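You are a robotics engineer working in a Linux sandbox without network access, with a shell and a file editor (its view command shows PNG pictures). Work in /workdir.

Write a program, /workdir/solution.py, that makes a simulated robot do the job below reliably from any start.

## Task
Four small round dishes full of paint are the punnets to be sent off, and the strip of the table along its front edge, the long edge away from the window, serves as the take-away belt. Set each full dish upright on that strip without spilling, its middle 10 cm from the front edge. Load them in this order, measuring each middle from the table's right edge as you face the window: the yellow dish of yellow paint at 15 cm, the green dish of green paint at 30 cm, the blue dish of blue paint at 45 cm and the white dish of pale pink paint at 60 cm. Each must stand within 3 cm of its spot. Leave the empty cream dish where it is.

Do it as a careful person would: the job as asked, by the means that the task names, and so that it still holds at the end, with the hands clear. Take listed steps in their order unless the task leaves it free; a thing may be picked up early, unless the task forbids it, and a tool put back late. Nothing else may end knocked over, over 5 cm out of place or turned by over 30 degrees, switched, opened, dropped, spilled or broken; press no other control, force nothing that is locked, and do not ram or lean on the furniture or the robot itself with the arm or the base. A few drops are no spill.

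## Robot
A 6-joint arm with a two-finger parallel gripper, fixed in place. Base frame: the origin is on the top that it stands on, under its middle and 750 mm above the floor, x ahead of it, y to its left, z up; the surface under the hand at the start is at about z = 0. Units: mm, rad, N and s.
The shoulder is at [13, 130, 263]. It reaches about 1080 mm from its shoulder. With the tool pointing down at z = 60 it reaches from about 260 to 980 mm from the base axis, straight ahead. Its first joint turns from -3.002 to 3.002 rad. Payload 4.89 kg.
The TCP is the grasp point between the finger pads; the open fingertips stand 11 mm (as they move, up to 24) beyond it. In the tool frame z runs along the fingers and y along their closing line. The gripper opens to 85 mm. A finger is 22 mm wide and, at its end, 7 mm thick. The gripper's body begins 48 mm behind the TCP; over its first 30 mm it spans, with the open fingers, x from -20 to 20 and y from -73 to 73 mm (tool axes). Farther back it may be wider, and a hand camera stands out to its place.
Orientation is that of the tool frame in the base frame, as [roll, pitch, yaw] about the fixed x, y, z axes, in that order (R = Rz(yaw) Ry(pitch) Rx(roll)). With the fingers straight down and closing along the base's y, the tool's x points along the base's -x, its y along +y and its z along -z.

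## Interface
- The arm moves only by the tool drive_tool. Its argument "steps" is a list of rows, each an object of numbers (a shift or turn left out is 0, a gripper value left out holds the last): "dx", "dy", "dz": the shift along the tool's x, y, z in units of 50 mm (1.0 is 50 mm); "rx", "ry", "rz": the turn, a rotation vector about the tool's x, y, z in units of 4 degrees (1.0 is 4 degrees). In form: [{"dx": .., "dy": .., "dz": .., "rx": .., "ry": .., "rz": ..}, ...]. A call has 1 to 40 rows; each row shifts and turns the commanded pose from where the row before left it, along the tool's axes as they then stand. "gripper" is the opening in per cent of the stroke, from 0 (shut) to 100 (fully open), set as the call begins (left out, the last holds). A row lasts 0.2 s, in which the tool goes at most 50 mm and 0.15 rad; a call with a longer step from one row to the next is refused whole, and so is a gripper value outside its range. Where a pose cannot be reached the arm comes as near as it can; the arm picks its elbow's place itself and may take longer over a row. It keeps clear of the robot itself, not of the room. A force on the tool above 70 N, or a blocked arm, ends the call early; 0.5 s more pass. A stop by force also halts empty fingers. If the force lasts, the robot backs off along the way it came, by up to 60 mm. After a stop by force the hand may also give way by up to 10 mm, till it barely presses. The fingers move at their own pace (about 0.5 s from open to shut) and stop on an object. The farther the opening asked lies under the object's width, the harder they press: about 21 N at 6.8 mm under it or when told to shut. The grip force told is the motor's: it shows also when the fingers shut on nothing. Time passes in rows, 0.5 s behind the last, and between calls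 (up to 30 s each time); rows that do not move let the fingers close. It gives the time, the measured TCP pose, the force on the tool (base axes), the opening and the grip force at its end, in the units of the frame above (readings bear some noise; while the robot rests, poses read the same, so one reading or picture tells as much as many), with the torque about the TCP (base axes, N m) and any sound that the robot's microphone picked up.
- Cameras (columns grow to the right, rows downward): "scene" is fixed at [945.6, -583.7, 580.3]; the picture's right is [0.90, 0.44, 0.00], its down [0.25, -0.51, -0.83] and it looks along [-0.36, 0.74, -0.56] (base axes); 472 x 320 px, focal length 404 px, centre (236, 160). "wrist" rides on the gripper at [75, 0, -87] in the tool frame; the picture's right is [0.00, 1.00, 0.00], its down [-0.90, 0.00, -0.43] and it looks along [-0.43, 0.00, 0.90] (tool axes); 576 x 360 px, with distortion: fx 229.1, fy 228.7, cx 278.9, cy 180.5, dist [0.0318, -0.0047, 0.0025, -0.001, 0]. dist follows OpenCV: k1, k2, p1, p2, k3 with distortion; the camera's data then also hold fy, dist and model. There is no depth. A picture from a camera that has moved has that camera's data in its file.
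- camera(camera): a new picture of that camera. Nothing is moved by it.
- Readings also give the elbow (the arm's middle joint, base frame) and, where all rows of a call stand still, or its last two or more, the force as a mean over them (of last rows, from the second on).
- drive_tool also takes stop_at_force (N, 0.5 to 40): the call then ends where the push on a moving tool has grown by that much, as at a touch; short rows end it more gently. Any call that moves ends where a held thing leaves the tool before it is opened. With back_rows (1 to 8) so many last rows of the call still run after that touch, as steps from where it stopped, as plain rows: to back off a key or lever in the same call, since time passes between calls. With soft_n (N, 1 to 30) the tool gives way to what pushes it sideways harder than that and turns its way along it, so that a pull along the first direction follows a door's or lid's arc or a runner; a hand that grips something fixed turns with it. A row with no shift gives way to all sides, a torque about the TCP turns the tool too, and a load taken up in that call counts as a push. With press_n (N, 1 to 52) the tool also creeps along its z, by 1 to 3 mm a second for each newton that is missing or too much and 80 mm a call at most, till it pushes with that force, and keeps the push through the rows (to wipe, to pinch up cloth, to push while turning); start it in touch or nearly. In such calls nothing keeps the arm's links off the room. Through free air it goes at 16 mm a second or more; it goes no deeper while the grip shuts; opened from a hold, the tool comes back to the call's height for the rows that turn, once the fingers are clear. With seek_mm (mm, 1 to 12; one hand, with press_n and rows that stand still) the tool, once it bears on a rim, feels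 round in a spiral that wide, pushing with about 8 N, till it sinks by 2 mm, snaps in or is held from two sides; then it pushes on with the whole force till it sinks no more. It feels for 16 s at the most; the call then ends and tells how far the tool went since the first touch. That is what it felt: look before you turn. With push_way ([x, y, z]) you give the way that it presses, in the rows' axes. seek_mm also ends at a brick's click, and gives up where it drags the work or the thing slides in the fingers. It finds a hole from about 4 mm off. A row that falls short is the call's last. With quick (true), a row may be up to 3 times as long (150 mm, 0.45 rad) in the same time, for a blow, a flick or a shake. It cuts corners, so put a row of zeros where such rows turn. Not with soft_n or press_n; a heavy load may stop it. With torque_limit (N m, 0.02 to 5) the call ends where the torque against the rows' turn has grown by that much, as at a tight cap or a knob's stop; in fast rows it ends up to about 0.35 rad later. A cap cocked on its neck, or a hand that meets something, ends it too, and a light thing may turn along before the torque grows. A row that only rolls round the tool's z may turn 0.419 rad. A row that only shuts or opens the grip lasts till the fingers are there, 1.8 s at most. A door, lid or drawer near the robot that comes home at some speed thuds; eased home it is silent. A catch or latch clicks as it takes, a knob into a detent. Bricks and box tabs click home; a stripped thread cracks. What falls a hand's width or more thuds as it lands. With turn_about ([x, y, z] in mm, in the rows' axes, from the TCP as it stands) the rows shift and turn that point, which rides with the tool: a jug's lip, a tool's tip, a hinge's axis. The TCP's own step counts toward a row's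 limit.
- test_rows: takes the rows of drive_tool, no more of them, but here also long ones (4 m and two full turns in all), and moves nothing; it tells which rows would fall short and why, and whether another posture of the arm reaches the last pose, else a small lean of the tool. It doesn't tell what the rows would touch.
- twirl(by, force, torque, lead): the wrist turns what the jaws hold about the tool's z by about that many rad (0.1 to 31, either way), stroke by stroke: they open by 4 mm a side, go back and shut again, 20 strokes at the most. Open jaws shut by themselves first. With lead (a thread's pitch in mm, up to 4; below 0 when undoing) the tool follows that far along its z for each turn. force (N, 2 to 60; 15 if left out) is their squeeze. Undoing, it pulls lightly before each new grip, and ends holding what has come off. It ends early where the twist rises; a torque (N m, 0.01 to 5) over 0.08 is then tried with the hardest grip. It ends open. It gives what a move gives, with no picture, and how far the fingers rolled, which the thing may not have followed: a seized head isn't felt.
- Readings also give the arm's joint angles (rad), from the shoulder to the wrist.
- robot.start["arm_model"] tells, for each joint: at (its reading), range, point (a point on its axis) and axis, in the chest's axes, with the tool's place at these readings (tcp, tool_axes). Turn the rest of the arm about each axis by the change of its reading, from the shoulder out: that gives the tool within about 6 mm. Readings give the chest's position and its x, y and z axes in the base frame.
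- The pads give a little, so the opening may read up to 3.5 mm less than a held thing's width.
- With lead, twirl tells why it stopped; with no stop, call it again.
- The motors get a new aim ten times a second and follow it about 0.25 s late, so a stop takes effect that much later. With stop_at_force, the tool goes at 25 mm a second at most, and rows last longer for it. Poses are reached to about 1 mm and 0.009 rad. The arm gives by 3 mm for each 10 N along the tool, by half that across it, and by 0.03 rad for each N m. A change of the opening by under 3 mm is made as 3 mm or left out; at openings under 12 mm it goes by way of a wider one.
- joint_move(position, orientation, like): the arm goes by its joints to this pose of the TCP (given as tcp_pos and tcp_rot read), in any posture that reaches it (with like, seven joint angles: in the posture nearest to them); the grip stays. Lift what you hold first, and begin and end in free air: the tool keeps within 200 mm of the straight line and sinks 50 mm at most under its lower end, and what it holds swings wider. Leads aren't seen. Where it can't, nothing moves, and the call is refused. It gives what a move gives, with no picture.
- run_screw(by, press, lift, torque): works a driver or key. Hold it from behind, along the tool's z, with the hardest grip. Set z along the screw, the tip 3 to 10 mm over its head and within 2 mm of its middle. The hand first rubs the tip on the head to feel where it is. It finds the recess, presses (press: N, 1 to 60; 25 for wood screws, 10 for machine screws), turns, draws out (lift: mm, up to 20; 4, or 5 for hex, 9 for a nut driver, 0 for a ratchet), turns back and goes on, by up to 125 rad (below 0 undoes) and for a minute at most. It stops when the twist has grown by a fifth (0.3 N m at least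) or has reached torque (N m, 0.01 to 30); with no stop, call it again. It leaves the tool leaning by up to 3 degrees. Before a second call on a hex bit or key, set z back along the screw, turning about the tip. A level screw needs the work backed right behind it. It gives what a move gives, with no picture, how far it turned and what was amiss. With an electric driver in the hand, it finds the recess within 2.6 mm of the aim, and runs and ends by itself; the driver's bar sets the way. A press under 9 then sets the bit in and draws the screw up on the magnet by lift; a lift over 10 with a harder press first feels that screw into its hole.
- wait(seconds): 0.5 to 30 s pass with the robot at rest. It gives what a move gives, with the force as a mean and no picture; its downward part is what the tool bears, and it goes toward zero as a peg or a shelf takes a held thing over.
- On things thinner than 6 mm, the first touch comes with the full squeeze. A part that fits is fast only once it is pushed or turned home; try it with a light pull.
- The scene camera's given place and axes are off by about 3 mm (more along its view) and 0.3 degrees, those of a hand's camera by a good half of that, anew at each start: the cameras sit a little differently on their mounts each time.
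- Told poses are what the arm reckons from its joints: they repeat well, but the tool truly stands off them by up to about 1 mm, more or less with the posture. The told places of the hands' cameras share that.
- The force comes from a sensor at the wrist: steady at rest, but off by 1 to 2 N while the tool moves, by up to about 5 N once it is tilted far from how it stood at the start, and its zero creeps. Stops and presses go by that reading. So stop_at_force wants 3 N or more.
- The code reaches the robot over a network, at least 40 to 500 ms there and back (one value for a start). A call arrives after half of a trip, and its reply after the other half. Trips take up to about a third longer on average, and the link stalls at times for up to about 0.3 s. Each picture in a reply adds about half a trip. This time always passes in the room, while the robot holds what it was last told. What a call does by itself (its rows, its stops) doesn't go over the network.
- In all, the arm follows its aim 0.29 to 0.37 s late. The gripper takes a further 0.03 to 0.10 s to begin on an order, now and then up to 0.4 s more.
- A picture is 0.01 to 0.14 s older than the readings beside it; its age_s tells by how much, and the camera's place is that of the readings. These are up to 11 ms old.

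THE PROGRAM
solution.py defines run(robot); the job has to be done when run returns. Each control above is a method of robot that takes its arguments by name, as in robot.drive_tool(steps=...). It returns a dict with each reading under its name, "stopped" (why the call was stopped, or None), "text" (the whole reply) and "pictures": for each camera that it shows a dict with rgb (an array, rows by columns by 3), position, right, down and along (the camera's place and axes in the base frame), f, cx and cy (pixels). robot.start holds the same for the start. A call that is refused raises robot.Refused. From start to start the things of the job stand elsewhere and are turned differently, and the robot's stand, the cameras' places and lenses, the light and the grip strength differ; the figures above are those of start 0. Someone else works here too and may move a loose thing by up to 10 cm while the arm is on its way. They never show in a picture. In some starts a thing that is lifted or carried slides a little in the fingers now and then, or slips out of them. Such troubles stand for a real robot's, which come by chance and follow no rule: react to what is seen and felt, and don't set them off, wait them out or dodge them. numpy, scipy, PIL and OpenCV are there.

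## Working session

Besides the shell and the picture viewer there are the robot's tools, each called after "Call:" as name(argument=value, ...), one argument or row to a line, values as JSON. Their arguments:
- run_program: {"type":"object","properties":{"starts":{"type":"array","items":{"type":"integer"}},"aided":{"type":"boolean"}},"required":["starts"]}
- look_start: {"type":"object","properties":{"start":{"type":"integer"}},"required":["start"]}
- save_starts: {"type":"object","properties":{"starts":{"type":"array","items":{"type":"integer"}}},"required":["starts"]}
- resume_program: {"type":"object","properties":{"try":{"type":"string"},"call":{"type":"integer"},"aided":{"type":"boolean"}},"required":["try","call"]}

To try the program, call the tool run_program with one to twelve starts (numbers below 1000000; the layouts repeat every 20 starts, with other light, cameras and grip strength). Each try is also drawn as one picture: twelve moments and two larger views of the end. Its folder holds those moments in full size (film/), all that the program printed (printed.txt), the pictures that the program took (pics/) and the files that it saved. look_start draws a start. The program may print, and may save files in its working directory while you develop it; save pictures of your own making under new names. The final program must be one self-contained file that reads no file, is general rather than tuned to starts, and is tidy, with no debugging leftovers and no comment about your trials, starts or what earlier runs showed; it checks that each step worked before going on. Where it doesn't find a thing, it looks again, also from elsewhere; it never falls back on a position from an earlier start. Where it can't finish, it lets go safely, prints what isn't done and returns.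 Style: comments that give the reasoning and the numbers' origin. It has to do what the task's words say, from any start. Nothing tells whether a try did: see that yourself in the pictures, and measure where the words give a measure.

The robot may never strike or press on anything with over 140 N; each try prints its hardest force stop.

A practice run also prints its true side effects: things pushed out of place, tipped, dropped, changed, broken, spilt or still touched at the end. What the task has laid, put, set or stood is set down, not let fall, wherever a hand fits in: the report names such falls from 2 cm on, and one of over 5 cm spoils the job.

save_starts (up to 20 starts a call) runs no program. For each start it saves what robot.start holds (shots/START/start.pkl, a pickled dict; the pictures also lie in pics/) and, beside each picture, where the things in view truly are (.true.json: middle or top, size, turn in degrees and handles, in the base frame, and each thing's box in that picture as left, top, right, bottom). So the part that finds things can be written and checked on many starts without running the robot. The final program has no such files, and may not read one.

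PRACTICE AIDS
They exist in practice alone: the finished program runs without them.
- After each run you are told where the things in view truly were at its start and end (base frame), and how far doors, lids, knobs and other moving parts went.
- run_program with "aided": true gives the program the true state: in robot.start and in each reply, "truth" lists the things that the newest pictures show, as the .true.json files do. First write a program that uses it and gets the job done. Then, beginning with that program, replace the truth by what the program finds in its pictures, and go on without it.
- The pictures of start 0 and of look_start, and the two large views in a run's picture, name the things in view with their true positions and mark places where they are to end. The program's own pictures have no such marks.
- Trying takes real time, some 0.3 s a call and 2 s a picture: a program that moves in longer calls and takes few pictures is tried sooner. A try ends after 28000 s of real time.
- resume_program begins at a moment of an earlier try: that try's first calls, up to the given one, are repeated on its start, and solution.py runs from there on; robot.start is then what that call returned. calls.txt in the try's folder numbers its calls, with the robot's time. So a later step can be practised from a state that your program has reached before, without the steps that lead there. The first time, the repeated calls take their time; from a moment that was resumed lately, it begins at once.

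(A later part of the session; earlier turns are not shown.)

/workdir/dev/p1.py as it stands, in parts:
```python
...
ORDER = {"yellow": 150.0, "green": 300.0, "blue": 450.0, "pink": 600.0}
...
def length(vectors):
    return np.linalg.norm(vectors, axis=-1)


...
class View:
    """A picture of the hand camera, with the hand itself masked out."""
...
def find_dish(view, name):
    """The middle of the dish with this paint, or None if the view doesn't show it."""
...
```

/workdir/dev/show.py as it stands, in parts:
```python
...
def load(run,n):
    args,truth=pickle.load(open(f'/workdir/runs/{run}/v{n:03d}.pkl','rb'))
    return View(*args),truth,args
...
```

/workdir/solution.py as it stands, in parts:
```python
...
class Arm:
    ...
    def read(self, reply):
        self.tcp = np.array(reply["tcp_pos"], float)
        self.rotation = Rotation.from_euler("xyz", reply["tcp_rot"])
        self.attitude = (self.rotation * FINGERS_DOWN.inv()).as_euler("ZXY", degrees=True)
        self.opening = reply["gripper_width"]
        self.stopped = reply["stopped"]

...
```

Call:
run_program(
  starts=[14732,15873,17014,18155,19296,20437,21578,22719],
)

```text
start 14732: the program ran to its end; ended at 240 s after 123 calls; force stops 0; side effects: none; picture: runs/011_start14732/film.png
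truly, at the start (base frame, mm): mixing dish middle [640.0, 40.0, 15.0], turned 0.0 degrees; painting table top [400.0, 250.0, 0.0], turned 0.0 degrees; mixing dish middle [944.0, 53.0, 15.0], turned 66.0 degrees; mixing dish middle [800.0, 50.0, 15.0], turned 0.0 degrees; mixing dish middle [488.0, 69.0, 15.0], turned -139.0 degrees; jar cap middle [394.0, 222.0, 33.0], turned -122.0 degrees; jar cap middle [376.0, 169.0, 33.0], turned 35.0 degrees; paint jar middle [394.0, 222.0, 18.0], turned -122.0 degrees; paint jar middle [314.0, 253.0, 18.0], turned 0.0 degrees; paint jar middle [315.0, 220.0, 18.0], turned 0.0 degrees; paint jar middle [376.0, 169.0, 18.0], turned 35.0 degrees; paint jar middle [313.0, 289.0, 18.0], turned 0.0 degrees; letter worksheet middle [391.0, 237.0, 0.0], its own corners [[243.0, 132.0, 0.0], [540.0, 132.0, 0.0], [540.0, 342.0, 0.0], [243.0, 342.0, 0.0]], 100% lying open; paint jar middle [316.0, 187.0, 18.0], turned 0.0 degrees; jar cap middle [206.0, 213.0, 6.0], turned 120.0 degrees; jar cap middle [206.0, 307.0, 6.0], turned -20.0 degrees
truly, at the end (base frame, mm): mixing dish middle [968.0, -60.0, 15.0], turned 0.0 degrees; painting table top [400.0, 250.0, 0.0], turned 0.0 degrees; mixing dish middle [818.0, -59.0, 15.0], turned 64.0 degrees; mixing dish middle [670.0, -60.0, 15.0], turned -1.0 degrees; mixing dish middle [519.0, -60.0, 15.0], turned -138.0 degrees
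All four dishes stand on the strip, off their spots by 2 mm (yellow), 1 mm (green), 1 mm (blue), 0 mm (pink).

start 15873: the program ran to its end; ended at 177 s after 121 calls; force stops 0; side effects: none; picture: runs/011_start15873/film.png
truly, at the start (base frame, mm): mixing dish middle [637.0, 51.0, 15.0], turned 3.0 degrees; painting table top [400.0, 250.0, 0.0], turned 0.0 degrees; mixing dish middle [960.0, 50.0, 15.0], turned 0.0 degrees; mixing dish middle [800.0, 50.0, 15.0], turned 0.0 degrees; mixing dish middle [462.0, 11.0, 15.0], turned -103.0 degrees; jar cap middle [376.0, 169.0, 33.0], turned 35.0 degrees; jar cap middle [394.0, 222.0, 33.0], turned -122.0 degrees; paint jar middle [376.0, 169.0, 18.0], turned 35.0 degrees; paint jar middle [394.0, 222.0, 18.0], turned -122.0 degrees; round brush middle [613.0, 201.0, 10.0], turned 90.0 degrees; letter worksheet middle [391.0, 237.0, 0.0], its own corners [[243.0, 132.0, 0.0], [540.0, 132.0, 0.0], [540.0, 342.0, 0.0], [243.0, 342.0, 0.0]], 100% lying open; fine brush middle [635.0, 201.0, 9.0], turned 90.0 degrees; paint jar middle [316.0, 187.0, 18.0], turned 0.0 degrees; thick brush middle [657.0, 201.0, 11.0], turned 90.0 degrees; paint jar middle [315.0, 220.0, 18.0], turned 0.0 degrees; brush rest middle [635.0, 245.0, 8.0], turned 0.0 degrees
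truly, at the end (base frame, mm): mixing dish middle [972.0, -60.0, 15.0], turned 2.0 degrees; painting table top [400.0, 250.0, 0.0], turned 0.0 degrees; mixing dish middle [821.0, -59.0, 15.0], turned 0.0 degrees; mixing dish middle [673.0, -59.0, 15.0], turned -1.0 degrees; mixing dish middle [521.0, -59.0, 15.0], turned -103.0 degrees
All four dishes stand on the strip, off their spots by 2 mm (yellow), 2 mm (green), 3 mm (blue), 2 mm (pink).

start 17014: the program ran to its end; ended at 202 s after 135 calls; force stops 0; side effects: none; picture: runs/011_start17014/film.png
truly, at the start (base frame, mm): mixing dish middle [690.0, 40.0, 15.0], turned 0.0 degrees; painting table top [450.0, 250.0, 0.0], turned 0.0 degrees; mixing dish middle [989.0, 49.0, 15.0], turned -80.0 degrees; mixing dish middle [850.0, 50.0, 15.0], turned 0.0 degrees; mixing dish middle [512.0, 24.0, 15.0], turned -22.0 degrees; jar cap middle [444.0, 222.0, 33.0], turned -122.0 degrees; paint jar middle [363.0, 289.0, 18.0], turned 0.0 degrees; paint jar middle [364.0, 253.0, 18.0], turned 0.0 degrees; paint jar middle [444.0, 222.0, 18.0], turned -122.0 degrees; jar cap middle [426.0, 169.0, 33.0], turned 35.0 degrees; paint jar middle [365.0, 220.0, 18.0], turned 0.0 degrees; letter worksheet middle [441.0, 237.0, 0.0], its own corners [[293.0, 132.0, 0.0], [590.0, 132.0, 0.0], [590.0, 342.0, 0.0], [293.0, 342.0, 0.0]], 100% lying open; paint jar middle [366.0, 187.0, 18.0], turned 0.0 degrees; paint jar middle [426.0, 169.0, 18.0], turned 35.0 degrees; jar cap middle [256.0, 307.0, 6.0], turned -20.0 degrees; jar cap middle [256.0, 213.0, 6.0], turned 120.0 degrees
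truly, at the end (base frame, mm): mixing dish middle [1021.0, -61.0, 15.0], turned 0.0 degrees; painting table top [450.0, 250.0, 0.0], turned 0.0 degrees; mixing dish middle [870.0, -61.0, 15.0], turned -81.0 degrees; mixing dish middle [720.0, -60.0, 15.0], turned 0.0 degrees; mixing dish middle [571.0, -60.0, 15.0], turned -16.0 degrees
The pink dish seems to have slid in the fingers; looking again.
All four dishes stand on the strip, off their spots by 1 mm (yellow), 1 mm (green), 1 mm (blue), 2 mm (pink).

start 18155: the program ran to its end; ended at 188 s after 121 calls; force stops 0; side effects: none; picture: runs/011_start18155/film.png
truly, at the start (base frame, mm): mixing dish middle [713.0, 21.0, 15.0], turned -75.0 degrees; painting table top [450.0, 250.0, 0.0], turned 0.0 degrees; mixing dish middle [1010.0, 50.0, 15.0], turned 0.0 degrees; mixing dish middle [850.0, 50.0, 15.0], turned 0.0 degrees; mixing dish middle [519.0, 50.0, 15.0], turned -96.0 degrees; jar cap middle [444.0, 222.0, 33.0], turned -122.0 degrees; jar cap middle [426.0, 169.0, 33.0], turned 35.0 degrees; paint jar middle [444.0, 222.0, 18.0], turned -122.0 degrees; paint jar middle [426.0, 169.0, 18.0], turned 35.0 degrees; letter worksheet middle [441.0, 237.0, 0.0], its own corners [[293.0, 132.0, 0.0], [590.0, 132.0, 0.0], [590.0, 342.0, 0.0], [293.0, 342.0, 0.0]], 100% lying open; paint jar middle [365.0, 220.0, 18.0], turned 0.0 degrees; paint jar middle [366.0, 187.0, 18.0], turned 0.0 degrees; paint jar middle [364.0, 253.0, 18.0], turned 0.0 degrees; paint jar middle [363.0, 289.0, 18.0], turned 0.0 degrees; round brush middle [663.0, 201.0, 10.0], turned 90.0 degrees; fine brush middle [685.0, 201.0, 9.0], turned 90.0 degrees
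truly, at the end (base frame, mm): mixing dish middle [1022.0, -61.0, 15.0], turned -77.0 degrees; painting table top [450.0, 250.0, 0.0], turned 0.0 degrees; mixing dish middle [871.0, -61.0, 15.0], turned -2.0 degrees; mixing dish middle [722.0, -61.0, 15.0], turned -1.0 degrees; mixing dish middle [570.0, -61.0, 15.0], turned -95.0 degrees
All four dishes stand on the strip, off their spots by 1 mm (yellow), 1 mm (green), 2 mm (blue), 1 mm (pink).

start 19296: the program ran to its end; ended at 207 s after 138 calls; force stops 0; side effects: none; picture: runs/011_start19296/film.png
truly, at the start (base frame, mm): mixing dish middle [673.0, 35.0, 15.0], turned 8.0 degrees; painting table top [400.0, 250.0, 0.0], turned 0.0 degrees; mixing dish middle [960.0, 59.0, 15.0], turned -160.0 degrees; mixing dish middle [834.0, 70.0, 15.0], turned -3.0 degrees; mixing dish middle [504.0, 63.0, 15.0], turned 0.0 degrees; jar cap middle [394.0, 222.0, 33.0], turned -122.0 degrees; jar cap middle [376.0, 169.0, 33.0], turned 35.0 degrees; paint jar middle [394.0, 222.0, 18.0], turned -122.0 degrees; paint jar middle [376.0, 169.0, 18.0], turned 35.0 degrees; letter worksheet middle [391.0, 237.0, 0.0], its own corners [[243.0, 132.0, 0.0], [540.0, 132.0, 0.0], [540.0, 342.0, 0.0], [243.0, 342.0, 0.0]], 100% lying open; paint jar middle [315.0, 220.0, 18.0], turned 0.0 degrees; paint jar middle [314.0, 253.0, 18.0], turned 0.0 degrees; paint jar middle [316.0, 187.0, 18.0], turned 0.0 degrees; paint jar middle [313.0, 289.0, 18.0], turned 0.0 degrees; round brush middle [613.0, 201.0, 10.0], turned 90.0 degrees; jar cap middle [206.0, 213.0, 6.0], turned 120.0 degrees
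truly, at the end (base frame, mm): mixing dish middle [970.0, -61.0, 15.0], turned 8.0 degrees; painting table top [400.0, 250.0, 0.0], turned 0.0 degrees; mixing dish middle [820.0, -60.0, 15.0], turned -160.0 degrees; mixing dish middle [669.0, -59.0, 15.0], turned -2.0 degrees; mixing dish middle [520.0, -59.0, 15.0], turned 0.0 degrees
All four dishes stand on the strip, off their spots by 1 mm (yellow), 1 mm (green), 1 mm (blue), 0 mm (pink).

start 20437: the program ran to its end; ended at 256 s after 139 calls; force stops 0; side effects: none; picture: runs/011_start20437/film.png
truly, at the start (base frame, mm): mixing dish middle [647.0, 21.0, 15.0], turned 78.0 degrees; painting table top [400.0, 250.0, 0.0], turned 0.0 degrees; mixing dish middle [960.0, 50.0, 15.0], turned 0.0 degrees; mixing dish middle [821.0, 65.0, 15.0], turned 82.0 degrees; mixing dish middle [466.0, 40.0, 15.0], turned 65.0 degrees; jar cap middle [394.0, 222.0, 33.0], turned -122.0 degrees; paint jar middle [394.0, 222.0, 18.0], turned -122.0 degrees; jar cap middle [376.0, 169.0, 33.0], turned 35.0 degrees; paint jar middle [313.0, 289.0, 18.0], turned 0.0 degrees; letter worksheet middle [391.0, 237.0, 0.0], its own corners [[243.0, 132.0, 0.0], [540.0, 132.0, 0.0], [540.0, 342.0, 0.0], [243.0, 342.0, 0.0]], 100% lying open; paint jar middle [314.0, 253.0, 18.0], turned 0.0 degrees; paint jar middle [315.0, 220.0, 18.0], turned 0.0 degrees; paint jar middle [376.0, 169.0, 18.0], turned 35.0 degrees; paint jar middle [316.0, 187.0, 18.0], turned 0.0 degrees; rinsing glass middle [615.0, 400.0, 46.0], turned 0.0 degrees; round brush middle [613.0, 201.0, 10.0], turned 90.0 degrees
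truly, at the end (base frame, mm): mixing dish middle [970.0, -58.0, 15.0], turned 77.0 degrees; painting table top [400.0, 250.0, 0.0], turned 0.0 degrees; mixing dish middle [819.0, -59.0, 15.0], turned -1.0 degrees; mixing dish middle [670.0, -60.0, 15.0], turned 81.0 degrees; mixing dish middle [519.0, -60.0, 15.0], turned 65.0 degrees
The blue dish is not seen where the fingers should hold it; looking again.
All four dishes stand on the strip, off their spots by 3 mm (yellow), 1 mm (green), 1 mm (blue), 1 mm (pink).

start 21578: the program ran to its end; ended at 250 s after 166 calls; force stops 0; side effects: none; picture: runs/011_start21578/film.png
truly, at the start (base frame, mm): mixing dish middle [619.0, 46.0, 15.0], turned -169.0 degrees; painting table top [350.0, 250.0, 0.0], turned 0.0 degrees; mixing dish middle [910.0, 50.0, 15.0], turned 0.0 degrees; mixing dish middle [810.0, 62.0, 15.0], turned -89.0 degrees; mixing dish middle [503.0, 23.0, 15.0], turned -101.0 degrees
truly, at the end (base frame, mm): mixing dish middle [919.0, -58.0, 15.0], turned -164.0 degrees; painting table top [350.0, 250.0, 0.0], turned 0.0 degrees; mixing dish middle [770.0, -58.0, 15.0], turned 5.0 degrees; mixing dish middle [620.0, -58.0, 15.0], turned -91.0 degrees; mixing dish middle [470.0, -60.0, 15.0], turned -102.0 degrees
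The yellow dish slipped out of the fingers; looking again.
The green dish seems to have slid in the fingers; looking again.
The pink dish seems to have slid in the fingers; looking again.
All four dishes stand on the strip, off their spots by 3 mm (yellow), 2 mm (green), 2 mm (blue), 1 mm (pink).

start 22719: the program ran to its end; ended at 208 s after 140 calls; force stops 0; side effects: none; picture: runs/011_start22719/film.png
truly, at the start (base frame, mm): mixing dish middle [640.0, 40.0, 15.0], turned 0.0 degrees; painting table top [400.0, 250.0, 0.0], turned 0.0 degrees; mixing dish middle [946.0, 55.0, 15.0], turned 103.0 degrees; mixing dish middle [824.0, 62.0, 15.0], turned 174.0 degrees; mixing dish middle [517.0, 35.0, 15.0], turned -56.0 degrees
truly, at the end (base frame, mm): mixing dish middle [971.0, -60.0, 15.0], turned 0.0 degrees; painting table top [400.0, 250.0, 0.0], turned 0.0 degrees; mixing dish middle [820.0, -60.0, 15.0], turned 102.0 degrees; mixing dish middle [670.0, -61.0, 15.0], turned 170.0 degrees; mixing dish middle [520.0, -61.0, 15.0], turned -58.0 degrees
The blue dish seems to have slid in the fingers; looking again.
All four dishes stand on the strip, off their spots by 1 mm (yellow), 0 mm (green), 0 mm (blue), 1 mm (pink).
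```

```bash
cd /workdir && cat > dev/order.py <<'EOF'
import glob,json,re
exec(open('/workdir/dev/p1.py').read())
def view(f):
    j=json.load(open(f)); p={k:(np.array(v) if isinstance(v,list) else v) for k,v in j.items()}
    p['rgb']=cv2.imread(f[:-5]+'.png')[...,::-1]
    return View(p,np.array([0,0,5000.]),np.eye(3),16,np.zeros(3))
if __name__=='__main__':
  for run in sorted(glob.glob('runs/01[01]_start*')):
    S=[]
    for f in sorted(glob.glob(run+'/pics/*wrist.json'))[1:]:
        v=view(f)
        if v.eye[2]>400: S.append({n:find_dish(v,n) for n in ORDER})
    end=S[-1]; when={}
    for n in ORDER:
        off=[None if s[n] is None or end[n] is None else length(s[n]-end[n]) for s in S]
        when[n]=(min(i for i,o in enumerate(off) if o is not None and o<30), max(i for i,o in enumerate(off) if o is not None and o>6)+1)
    a=[when[n][0] for n in ORDER]; b=[when[n][1] for n in ORDER]
    print(run[5:],a,b,'in order' if a==sorted(set(a)) and all(b[i]<a[i+1] for i in range(3)) else 'CHECK')
EOF
python dev/order.py; ls runs/010_start6745/pics | grep png | tr '\n' ' '; md5sum solution.py
```

```text
010_start10168 [3, 4, 5, 6] [3, 4, 5, 6] in order
010_start1040 [3, 4, 5, 6] [3, 4, 5, 6] in order
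010_start11309 [3, 4, 5, 6] [3, 4, 5, 6] in order
010_start12450 [3, 4, 5, 6] [3, 4, 5, 6] in order
010_start13591 [3, 5, 7, 8] [3, 5, 7, 8] in order
010_start2181 [6, 7, 8, 9] [6, 7, 8, 9] in order
010_start3322 [3, 4, 5, 6] [3, 4, 5, 6] in order
010_start4463 [3, 4, 5, 7] [3, 4, 5, 7] in order
010_start5604 [3, 4, 5, 6] [3, 4, 5, 6] in order
010_start6745 [4, 8, 9, 10] [4, 8, 9, 10] in order
010_start7886 [3, 4, 5, 6] [3, 4, 5, 6] in order
010_start9027 [3, 4, 5, 6] [3, 4, 5, 6] in order
011_start14732 [3, 4, 5, 6] [3, 4, 5, 6] in order
011_start15873 [3, 4, 5, 6] [3, 4, 5, 6] in order
011_start17014 [3, 4, 5, 7] [3, 4, 5, 7] in order
011_start18155 [3, 4, 5, 6] [3, 4, 5, 6] in order
011_start19296 [3, 4, 5, 6] [3, 4, 5, 6] in order
011_start20437 [3, 4, 6, 7] [3, 4, 6, 7] in order
011_start21578 [4, 6, 7, 8] [4, 6, 7, 8] in order
011_start22719 [3, 4, 6, 7] [3, 4, 6, 7] in order
000_scene.png 000_wrist.png 004_wrist.png 009_wrist.png 015_wrist.png 021_wrist.png 027_wrist.png 031_wrist.png 033_wrist.png 036_wrist.png 041_wrist.png 046_wrist.png 049_wrist.png 052_wrist.png 054_wrist.png 057_wrist.png 059_wrist.png 067_wrist.png 072_wrist.png 077_wrist.png 081_wrist.png 083_wrist.png 086_wrist.png 094_wrist.png 098_wrist.png 103_wrist.png 107_wrist.png 114_wrist.png 119_wrist.png 122_wrist.png 126_wrist.png 128_wrist.png 130_wrist.png 133_wrist.png 140_wrist.png 144_wrist.png 148_wrist.png 152_wrist.png 155_wrist.png 159_wrist.png 161_wrist.png 163_wrist.png 166_wrist.png 168_wrist.png 170_wrist.png 172_wrist.png 174_wrist.png 181_wrist.png 186_wrist.png 190_wrist.png 193_wrist.png 196_wrist.png 198_wrist.png 200_wrist.png 202_wrist.png 209_wrist.png 213_wrist.png 217_wrist.png 220_wrist.png 222_wrist.png 224_wrist.png 231_wrist.png a541a4667c52ce003c67d512b25b9d77  solution.py
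```

```bash
cd /workdir && cat > dev/ev6745.py <<'EOF'
exec(open('/workdir/dev/order.py').read().split("if __name__")[0])
ims=[]
for n in (133,140,144,148,152):
    f=f'runs/010_start6745/pics/{n:03d}_wrist.json'; v=view(f)
    print(n,v.eye.round(),{k:(None if (m:=find_dish(v,k)) is None else m.round(1).tolist()) for k in ORDER})
    ims.append(cv2.imread(f[:-5]+'.png'))
cv2.imwrite('dev/show.png',np.vstack([np.hstack(ims[1:3]),np.hstack(ims[3:5])]))
EOF
python dev/ev6745.py
```

```text
133 [697. 168. 138.] {'yellow': None, 'green': [806.0, 166.0], 'blue': None, 'pink': None}
140 [679.   5. 502.] {'yellow': [969.2, -62.4], 'green': [800.0, 165.8], 'blue': [830.1, 59.7], 'pink': [529.2, 30.4]}
144 [769. 270. 158.] {'yellow': None, 'green': [800.4, 163.5], 'blue': [829.8, 57.4], 'pink': None}
148 [681.   6. 502.] {'yellow': [968.9, -62.9], 'green': [799.9, 165.6], 'blue': [829.8, 59.6], 'pink': [528.9, 30.4]}
152 [696. 134. 158.] {'yellow': None, 'green': [802.0, 164.4], 'blue': None, 'pink': None}
```

View /workdir/dev/show.png

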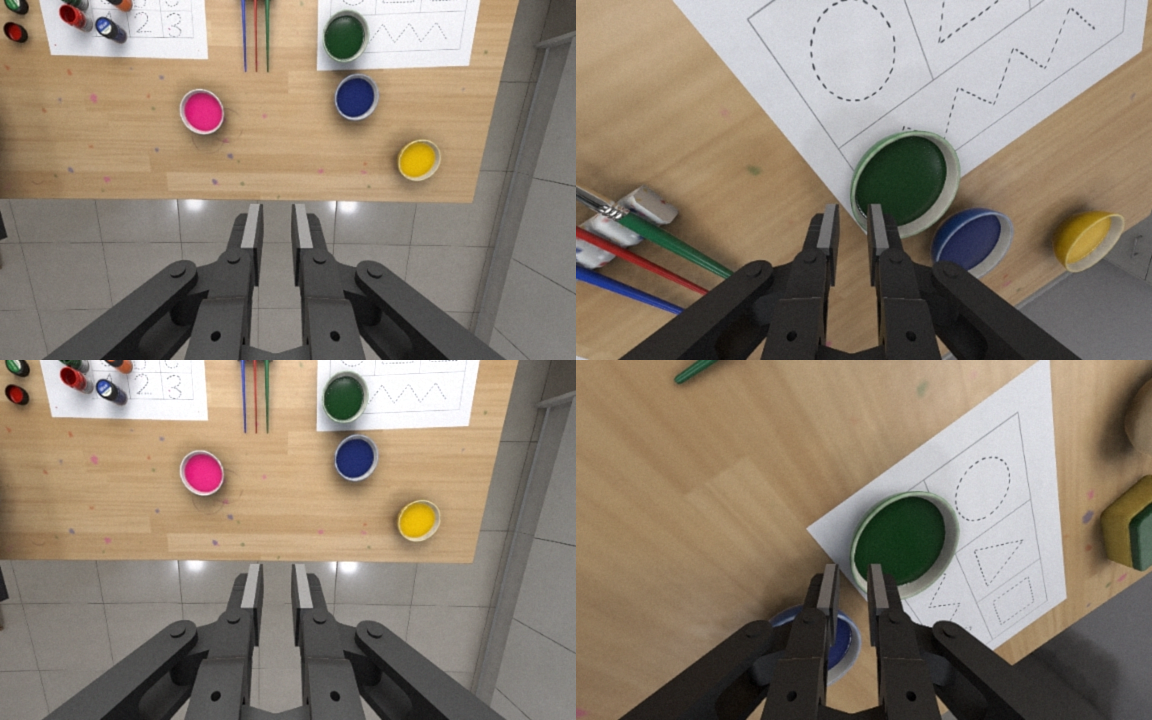

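```bash
cd /workdir && cat > dev/ev6745.py <<'EOF'
exec(open('/workdir/dev/order.py').read().split("if __name__")[0])
f='runs/010_start6745/pics/144_wrist.json'; v=view(f); p=v.picture
s,c=0.43,0.903
y=p['right']; z=c*p['along']-s*p['down']; x=np.cross(y,z); A=np.stack([x,y,z],1)
tcp=p['position']-A@np.array([75,0,-87.]); print(tcp.round(1))
rng=np.random.default_rng(0)
for k in range(10):
    e=np.zeros(3) if k==0 else rng.normal(0,1.5,3)
    w=View(p,tcp,A,16,e)
    print(e.round(1),{n:(None if (m:=find_dish(w,n)) is None else (m.round(1).tolist(),round(length(m-w.eye[:2])))) for n in ('green','blue','yellow','pink')})
EOF
python dev/ev6745.py
```

```text
[753.8 192.1  75.3]
[0. 0. 0.] {'green': ([800.4, 163.5], 111), 'blue': None, 'yellow': None, 'pink': None}
[ 0.2 -0.2  1. ] {'green': ([800.0, 164.3], 110), 'blue': ([821.7, 74.7], 202), 'yellow': None, 'pink': None}
[ 0.2 -0.8  0.5] {'green': ([799.4, 164.5], 110), 'blue': ([821.9, 74.4], 203), 'yellow': None, 'pink': None}
[ 2.   1.4 -1.1] {'green': ([803.0, 163.5], 112), 'blue': ([824.9, 72.5], 206), 'yellow': None, 'pink': None}
[-1.9 -0.9  0.1] {'green': ([798.4, 162.5], 111), 'blue': None, 'yellow': None, 'pink': None}
[-3.5 -0.3 -1.9] {'green': ([798.8, 159.7], 112), 'blue': None, 'yellow': None, 'pink': None}
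[-1.1 -0.8 -0.5] {'green': ([799.2, 162.8], 111), 'blue': ([821.4, 72.4], 204), 'yellow': None, 'pink': None}
[ 0.6  1.6 -0.2] {'green': ([802.2, 162.8], 111), 'blue': ([824.4, 72.2], 205), 'yellow': None, 'pink': None}
[ 2.  -1.   0.5] {'green': ([800.2, 166.2], 110), 'blue': ([822.5, 76.2], 203), 'yellow': None, 'pink': None}
[ 1.4  0.1 -1.1] {'green': ([801.5, 163.9], 112), 'blue': None, 'yellow': None, 'pink': None}
```

Call:
run_program(
  starts=[300018,411125,522230,633336,744449,855555,966662,177771,288887,399994],
)

```text
start 300018: the program ran to its end; ended at 232 s after 152 calls; force stops 0; side effects: none; picture: runs/012_start300018/film.png
truly, at the start (base frame, mm): mixing dish middle [619.0, 46.0, 15.0], turned -169.0 degrees; mixing dish middle [910.0, 50.0, 15.0], turned 0.0 degrees; mixing dish middle [810.0, 62.0, 15.0], turned -89.0 degrees; mixing dish middle [503.0, 23.0, 15.0], turned -101.0 degrees; fine brush middle [585.0, 201.0, 9.0], turned 90.0 degrees; round brush middle [563.0, 201.0, 10.0], turned 90.0 degrees; thick brush middle [607.0, 201.0, 11.0], turned 90.0 degrees; jar cap middle [326.0, 169.0, 33.0], turned 35.0 degrees; brush rest middle [585.0, 245.0, 8.0], turned 0.0 degrees
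truly, at the end (base frame, mm): mixing dish middle [920.0, -58.0, 15.0], turned -165.0 degrees; mixing dish middle [770.0, -60.0, 15.0], turned 0.0 degrees; mixing dish middle [619.0, -59.0, 15.0], turned -91.0 degrees; mixing dish middle [468.0, -60.0, 15.0], turned -103.0 degrees
The yellow dish is not seen where the fingers should hold it; looking again.
All four dishes stand on the strip, off their spots by 2 mm (yellow), 0 mm (green), 1 mm (blue), 2 mm (pink).

start 411125: the program ran to its end; ended at 230 s after 155 calls; force stops 0; side effects: none; picture: runs/012_start411125/film.png
truly, at the start (base frame, mm): mixing dish middle [664.0, 35.0, 15.0], turned -56.0 degrees; painting table top [400.0, 250.0, 0.0], turned 0.0 degrees; mixing dish middle [960.0, 50.0, 15.0], turned 0.0 degrees; mixing dish middle [830.0, 61.0, 15.0], turned -179.0 degrees; mixing dish middle [530.0, 30.0, 15.0], turned 12.0 degrees; jar cap middle [376.0, 169.0, 33.0], turned 35.0 degrees; jar cap middle [394.0, 222.0, 33.0], turned -122.0 degrees; paint jar middle [376.0, 169.0, 18.0], turned 35.0 degrees; paint jar middle [394.0, 222.0, 18.0], turned -122.0 degrees; paint jar middle [316.0, 187.0, 18.0], turned 0.0 degrees; letter worksheet middle [391.0, 237.0, 0.0], its own corners [[243.0, 132.0, 0.0], [540.0, 132.0, 0.0], [540.0, 342.0, 0.0], [243.0, 342.0, 0.0]], 100% lying open; paint jar middle [315.0, 220.0, 18.0], turned 0.0 degrees; round brush middle [613.0, 201.0, 10.0], turned 90.0 degrees; paint jar middle [314.0, 253.0, 18.0], turned 0.0 degrees; fine brush middle [635.0, 201.0, 9.0], turned 90.0 degrees; paint jar middle [313.0, 289.0, 18.0], turned 0.0 degrees
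truly, at the end (base frame, mm): mixing dish middle [969.0, -60.0, 15.0], turned -60.0 degrees; painting table top [400.0, 250.0, 0.0], turned 0.0 degrees; mixing dish middle [819.0, -61.0, 15.0], turned -2.0 degrees; mixing dish middle [670.0, -62.0, 15.0], turned -179.0 degrees; mixing dish middle [519.0, -62.0, 15.0], turned 13.0 degrees
The green dish is not seen where the fingers should hold it; looking again.
All four dishes stand on the strip, off their spots by 1 mm (yellow), 0 mm (green), 1 mm (blue), 2 mm (pink).

start 522230: the program ran to its end; ended at 192 s after 135 calls; force stops 0; side effects: none; picture: runs/012_start522230/film.png
truly, at the start (base frame, mm): mixing dish middle [700.0, 21.0, 15.0], turned 3.0 degrees; painting table top [400.0, 250.0, 0.0], turned 0.0 degrees; mixing dish middle [960.0, 50.0, 15.0], turned 0.0 degrees; mixing dish middle [842.0, 61.0, 15.0], turned -82.0 degrees; mixing dish middle [475.0, 29.0, 15.0], turned -151.0 degrees; jar cap middle [376.0, 169.0, 33.0], turned 35.0 degrees; jar cap middle [394.0, 222.0, 33.0], turned -122.0 degrees; paint jar middle [376.0, 169.0, 18.0], turned 35.0 degrees; paint jar middle [394.0, 222.0, 18.0], turned -122.0 degrees; paint jar middle [316.0, 187.0, 18.0], turned 0.0 degrees; paint jar middle [315.0, 220.0, 18.0], turned 0.0 degrees; letter worksheet middle [391.0, 237.0, 0.0], its own corners [[243.0, 132.0, 0.0], [540.0, 132.0, 0.0], [540.0, 342.0, 0.0], [243.0, 342.0, 0.0]], 100% lying open; paint jar middle [314.0, 253.0, 18.0], turned 0.0 degrees; round brush middle [613.0, 201.0, 10.0], turned 90.0 degrees; paint jar middle [313.0, 289.0, 18.0], turned 0.0 degrees; fine brush middle [635.0, 201.0, 9.0], turned 90.0 degrees
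truly, at the end (base frame, mm): mixing dish middle [973.0, -61.0, 15.0], turned 4.0 degrees; painting table top [400.0, 250.0, 0.0], turned 0.0 degrees; mixing dish middle [822.0, -62.0, 15.0], turned 1.0 degrees; mixing dish middle [672.0, -62.0, 15.0], turned -82.0 degrees; mixing dish middle [521.0, -61.0, 15.0], turned -152.0 degrees
The pink dish seems to have slid in the fingers; looking again.
All four dishes stand on the strip, off their spots by 4 mm (yellow), 1 mm (green), 1 mm (blue), 1 mm (pink).

start 633336: the program ran to its end; ended at 253 s after 151 calls; force stops 0; side effects: none; picture: runs/012_start633336/film.png
truly, at the start (base frame, mm): mixing dish middle [673.0, 35.0, 15.0], turned 8.0 degrees; painting table top [400.0, 250.0, 0.0], turned 0.0 degrees; mixing dish middle [960.0, 59.0, 15.0], turned -160.0 degrees; mixing dish middle [834.0, 70.0, 15.0], turned -3.0 degrees; mixing dish middle [504.0, 63.0, 15.0], turned 0.0 degrees; jar cap middle [376.0, 169.0, 33.0], turned 35.0 degrees; paint jar middle [376.0, 169.0, 18.0], turned 35.0 degrees; jar cap middle [394.0, 222.0, 33.0], turned -122.0 degrees; paint jar middle [394.0, 222.0, 18.0], turned -122.0 degrees; paint jar middle [316.0, 187.0, 18.0], turned 0.0 degrees; round brush middle [613.0, 201.0, 10.0], turned 90.0 degrees; letter worksheet middle [391.0, 237.0, 0.0], its own corners [[243.0, 132.0, 0.0], [540.0, 132.0, 0.0], [540.0, 342.0, 0.0], [243.0, 342.0, 0.0]], 100% lying open; paint jar middle [315.0, 220.0, 18.0], turned 0.0 degrees; fine brush middle [635.0, 201.0, 9.0], turned 90.0 degrees; thick brush middle [657.0, 201.0, 11.0], turned 90.0 degrees; paint jar middle [314.0, 253.0, 18.0], turned 0.0 degrees
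truly, at the end (base frame, mm): mixing dish middle [969.0, -60.0, 15.0], turned 11.0 degrees; mixing dish middle [820.0, -60.0, 15.0], turned -158.0 degrees; mixing dish middle [669.0, -60.0, 15.0], turned -5.0 degrees; mixing dish middle [519.0, -61.0, 15.0], turned 0.0 degrees
The yellow dish seems to have slid in the fingers; looking again.
The blue dish slipped out of the fingers; looking again.
All four dishes stand on the strip, off their spots by 1 mm (yellow), 1 mm (green), 1 mm (blue), 0 mm (pink).

start 744449: the program ran to its end; ended at 240 s after 121 calls; force stops 0; side effects: none; picture: runs/012_start744449/film.png
truly, at the start (base frame, mm): mixing dish middle [576.0, 23.0, 15.0], turned 120.0 degrees; painting table top [350.0, 250.0, 0.0], turned 0.0 degrees; mixing dish middle [910.0, 50.0, 15.0], turned 0.0 degrees; mixing dish middle [738.0, 53.0, 15.0], turned -67.0 degrees; mixing dish middle [412.0, 15.0, 15.0], turned -131.0 degrees; jar cap middle [326.0, 169.0, 33.0], turned 35.0 degrees; jar cap middle [344.0, 222.0, 33.0], turned -122.0 degrees; paint jar middle [326.0, 169.0, 18.0], turned 35.0 degrees; round brush middle [563.0, 201.0, 10.0], turned 90.0 degrees; paint jar middle [344.0, 222.0, 18.0], turned -122.0 degrees; fine brush middle [585.0, 201.0, 9.0], turned 90.0 degrees; thick brush middle [607.0, 201.0, 11.0], turned 90.0 degrees; letter worksheet middle [341.0, 237.0, 0.0], its own corners [[193.0, 132.0, 0.0], [490.0, 132.0, 0.0], [490.0, 342.0, 0.0], [193.0, 342.0, 0.0]], 100% lying open; brush rest middle [585.0, 245.0, 8.0], turned 0.0 degrees; paint jar middle [266.0, 187.0, 18.0], turned 0.0 degrees; paint jar middle [265.0, 220.0, 18.0], turned 0.0 degrees
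truly, at the end (base frame, mm): mixing dish middle [918.0, -59.0, 15.0], turned 120.0 degrees; mixing dish middle [769.0, -60.0, 15.0], turned 0.0 degrees; mixing dish middle [618.0, -60.0, 15.0], turned -68.0 degrees; mixing dish middle [469.0, -61.0, 15.0], turned -131.0 degrees
All four dishes stand on the strip, off their spots by 1 mm (yellow), 1 mm (green), 2 mm (blue), 1 mm (pink).

start 855555: the program ran to its end; ended at 211 s after 139 calls; force stops 0; side effects: none; picture: runs/012_start855555/film.png
truly, at the start (base frame, mm): mixing dish middle [713.0, 21.0, 15.0], turned -75.0 degrees; painting table top [450.0, 250.0, 0.0], turned 0.0 degrees; mixing dish middle [1010.0, 50.0, 15.0], turned 0.0 degrees; mixing dish middle [850.0, 50.0, 15.0], turned 0.0 degrees; mixing dish middle [519.0, 50.0, 15.0], turned -96.0 degrees; jar cap middle [444.0, 222.0, 33.0], turned -122.0 degrees; paint jar middle [444.0, 222.0, 18.0], turned -122.0 degrees; jar cap middle [426.0, 169.0, 33.0], turned 35.0 degrees; letter worksheet middle [441.0, 237.0, 0.0], its own corners [[293.0, 132.0, 0.0], [590.0, 132.0, 0.0], [590.0, 342.0, 0.0], [293.0, 342.0, 0.0]], 100% lying open; paint jar middle [426.0, 169.0, 18.0], turned 35.0 degrees; paint jar middle [364.0, 253.0, 18.0], turned 0.0 degrees; paint jar middle [363.0, 289.0, 18.0], turned 0.0 degrees; paint jar middle [365.0, 220.0, 18.0], turned 0.0 degrees; paint jar middle [366.0, 187.0, 18.0], turned 0.0 degrees; round brush middle [663.0, 201.0, 10.0], turned 90.0 degrees; rinsing glass middle [665.0, 400.0, 46.0], turned 0.0 degrees
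truly, at the end (base frame, mm): mixing dish middle [1021.0, -61.0, 15.0], turned -75.0 degrees; painting table top [450.0, 250.0, 0.0], turned 0.0 degrees; mixing dish middle [871.0, -61.0, 15.0], turned -1.0 degrees; mixing dish middle [721.0, -60.0, 15.0], turned 3.0 degrees; mixing dish middle [571.0, -61.0, 15.0], turned -96.0 degrees
The blue dish slipped out of the fingers; looking again.
All four dishes stand on the strip, off their spots by 0 mm (yellow), 1 mm (green), 0 mm (blue), 1 mm (pink).

start 966662: the program ran to its end; ended at 206 s after 136 calls; force stops 0; side effects: none; picture: runs/012_start966662/film.png
truly, at the start (base frame, mm): mixing dish middle [633.0, 42.0, 15.0], turned -94.0 degrees; painting table top [350.0, 250.0, 0.0], turned 0.0 degrees; mixing dish middle [877.0, 59.0, 15.0], turned 69.0 degrees; mixing dish middle [750.0, 50.0, 15.0], turned 0.0 degrees; mixing dish middle [429.0, 24.0, 15.0], turned -42.0 degrees; jar cap middle [344.0, 222.0, 33.0], turned -122.0 degrees; paint jar middle [344.0, 222.0, 18.0], turned -122.0 degrees; jar cap middle [326.0, 169.0, 33.0], turned 35.0 degrees; rinsing glass middle [565.0, 400.0, 46.0], turned 0.0 degrees; letter worksheet middle [341.0, 237.0, 0.0], its own corners [[193.0, 132.0, 0.0], [490.0, 132.0, 0.0], [490.0, 342.0, 0.0], [193.0, 342.0, 0.0]], 100% lying open; round brush middle [563.0, 201.0, 10.0], turned 90.0 degrees; brush rest middle [585.0, 245.0, 8.0], turned 0.0 degrees; paint jar middle [326.0, 169.0, 18.0], turned 35.0 degrees; fine brush middle [585.0, 201.0, 9.0], turned 90.0 degrees; paint jar middle [263.0, 289.0, 18.0], turned 0.0 degrees; paint jar middle [264.0, 253.0, 18.0], turned 0.0 degrees
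truly, at the end (base frame, mm): mixing dish middle [920.0, -62.0, 15.0], turned -90.0 degrees; painting table top [350.0, 250.0, 0.0], turned 0.0 degrees; mixing dish middle [770.0, -60.0, 15.0], turned 68.0 degrees; mixing dish middle [619.0, -60.0, 15.0], turned 2.0 degrees; mixing dish middle [470.0, -60.0, 15.0], turned -44.0 degrees
The yellow dish seems to have slid in the fingers; looking again.
All four dishes stand on the strip, off their spots by 1 mm (yellow), 1 mm (green), 1 mm (blue), 1 mm (pink).

start 177771: the program ran to its end; ended at 176 s after 122 calls; force stops 0; side effects: none; picture: runs/012_start177771/film.png
truly, at the start (base frame, mm): mixing dish middle [716.0, 31.0, 15.0], turned -66.0 degrees; painting table top [450.0, 250.0, 0.0], turned 0.0 degrees; mixing dish middle [978.0, 60.0, 15.0], turned 85.0 degrees; mixing dish middle [833.0, 51.0, 15.0], turned 84.0 degrees; mixing dish middle [551.0, 51.0, 15.0], turned -67.0 degrees; jar cap middle [444.0, 222.0, 33.0], turned -122.0 degrees; paint jar middle [444.0, 222.0, 18.0], turned -122.0 degrees; jar cap middle [426.0, 169.0, 33.0], turned 35.0 degrees; letter worksheet middle [441.0, 237.0, 0.0], its own corners [[293.0, 132.0, 0.0], [590.0, 132.0, 0.0], [590.0, 342.0, 0.0], [293.0, 342.0, 0.0]], 100% lying open; paint jar middle [363.0, 289.0, 18.0], turned 0.0 degrees; paint jar middle [364.0, 253.0, 18.0], turned 0.0 degrees; paint jar middle [426.0, 169.0, 18.0], turned 35.0 degrees; rinsing glass middle [665.0, 400.0, 46.0], turned 0.0 degrees; paint jar middle [365.0, 220.0, 18.0], turned 0.0 degrees; paint jar middle [366.0, 187.0, 18.0], turned 0.0 degrees; round brush middle [663.0, 201.0, 10.0], turned 90.0 degrees
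truly, at the end (base frame, mm): mixing dish middle [1019.0, -63.0, 15.0], turned -67.0 degrees; painting table top [450.0, 250.0, 0.0], turned 0.0 degrees; mixing dish middle [870.0, -62.0, 15.0], turned 85.0 degrees; mixing dish middle [719.0, -63.0, 15.0], turned 85.0 degrees; mixing dish middle [569.0, -62.0, 15.0], turned -66.0 degrees
All four dishes stand on the strip, off their spots by 3 mm (yellow), 2 mm (green), 2 mm (blue), 1 mm (pink).

start 288887: the program ran to its end; ended at 194 s after 123 calls; force stops 0; side effects: none; picture: runs/012_start288887/film.png
truly, at the start (base frame, mm): mixing dish middle [679.0, 38.0, 15.0], turned 78.0 degrees; painting table top [450.0, 250.0, 0.0], turned 0.0 degrees; mixing dish middle [956.0, 62.0, 15.0], turned 178.0 degrees; mixing dish middle [850.0, 50.0, 15.0], turned 0.0 degrees; mixing dish middle [568.0, 33.0, 15.0], turned 81.0 degrees; jar cap middle [426.0, 169.0, 33.0], turned 35.0 degrees; paint jar middle [426.0, 169.0, 18.0], turned 35.0 degrees; round brush middle [663.0, 201.0, 10.0], turned 90.0 degrees
truly, at the end (base frame, mm): mixing dish middle [1021.0, -61.0, 15.0], turned 78.0 degrees; painting table top [450.0, 250.0, 0.0], turned 0.0 degrees; mixing dish middle [871.0, -60.0, 15.0], turned 177.0 degrees; mixing dish middle [722.0, -62.0, 15.0], turned -1.0 degrees; mixing dish middle [571.0, -61.0, 15.0], turned 82.0 degrees
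All four dishes stand on the strip, off their spots by 1 mm (yellow), 1 mm (green), 2 mm (blue), 1 mm (pink).

start 399994: the program ran to its end; ended at 230 s after 136 calls; force stops 0; side effects: none; picture: runs/012_start399994/film.png
truly, at the start (base frame, mm): mixing dish middle [690.0, 40.0, 15.0], turned 0.0 degrees; painting table top [450.0, 250.0, 0.0], turned 0.0 degrees; mixing dish middle [989.0, 49.0, 15.0], turned -80.0 degrees; mixing dish middle [850.0, 50.0, 15.0], turned 0.0 degrees; mixing dish middle [512.0, 24.0, 15.0], turned -22.0 degrees; jar cap middle [426.0, 169.0, 33.0], turned 35.0 degrees; paint jar middle [426.0, 169.0, 18.0], turned 35.0 degrees; jar cap middle [444.0, 222.0, 33.0], turned -122.0 degrees; round brush middle [663.0, 201.0, 10.0], turned 90.0 degrees; paint jar middle [444.0, 222.0, 18.0], turned -122.0 degrees; fine brush middle [685.0, 201.0, 9.0], turned 90.0 degrees; thick brush middle [707.0, 201.0, 11.0], turned 90.0 degrees
truly, at the end (base frame, mm): mixing dish middle [1020.0, -60.0, 15.0], turned 1.0 degrees; mixing dish middle [869.0, -59.0, 15.0], turned -76.0 degrees; mixing dish middle [719.0, -58.0, 15.0], turned 0.0 degrees; mixing dish middle [570.0, -59.0, 15.0], turned -23.0 degrees
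The green dish slipped out of the fingers; looking again.
All four dishes stand on the strip, off their spots by 1 mm (yellow), 1 mm (green), 2 mm (blue), 1 mm (pink).
```

```bash
cd /workdir && cat > dev/jumps.py <<'EOF'
exec(open('/workdir/dev/order.py').read().split("if __name__")[0])
import collections
first=collections.defaultdict(list); ok=0
for run in sorted(glob.glob('runs/01[0-2]_start*')):
    S=[]
    for f in sorted(glob.glob(run+'/pics/*wrist.json'))[1:]:
        v=view(f)
        if v.eye[2]>480: S.append({n:find_dish(v,n) for n in ORDER})
    first[int(run.split('start')[1])%20].append((run,S[0]))
    seq=[]
    for a,b in zip(S,S[1:]):
        seq.append(''.join(n[0] for n in ORDER if a[n] is not None and b[n] is not None and length(a[n]-b[n])>8) or '-')
    moves=''.join(s for s in seq if s!='-')
    good=all(len(s)==1 for s in seq) and seq[0]=='-' and re.fullmatch('y+g+b+p+',moves)
    ok+=bool(good)
    if not good: print('CHECK',run,seq)
print(ok,'runs in order, with no other dish moved')
for k,l in first.items():
    for r,s in l[1:]:
        d=max(length(s[n]-l[0][1][n]) for n in ORDER if s[n] is not None and l[0][1][n] is not None)
        if d>10: print('first survey differs',r,d)
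EOF
python dev/jumps.py; md5sum solution.py; ls
```

```text
30 runs in order, with no other dish moved
a541a4667c52ce003c67d512b25b9d77  solution.py
dev
pics
runs
shots
solution.py
start0
```

```bash
cd /workdir && cat runs/01[0-2]_start*/printed.txt | grep -v "^All four" | sed -E 's/The [a-z]+ dish //' | sort | uniq -c; grep -l "looking again" runs/01[0-2]_start*/printed.txt | wc -l; for d in runs/01[0-2]_start*; do cmp -s $d/solution.py solution.py || echo differs $d; done; grep -cE "truth|pickle|open\(" solution.py
```

```text
      5 is not seen where the fingers should hold it; looking again.
     11 seems to have slid in the fingers; looking again.
      7 slipped out of the fingers; looking again.
      1 was not where expected, or not pinched; looking again.
15
0
```

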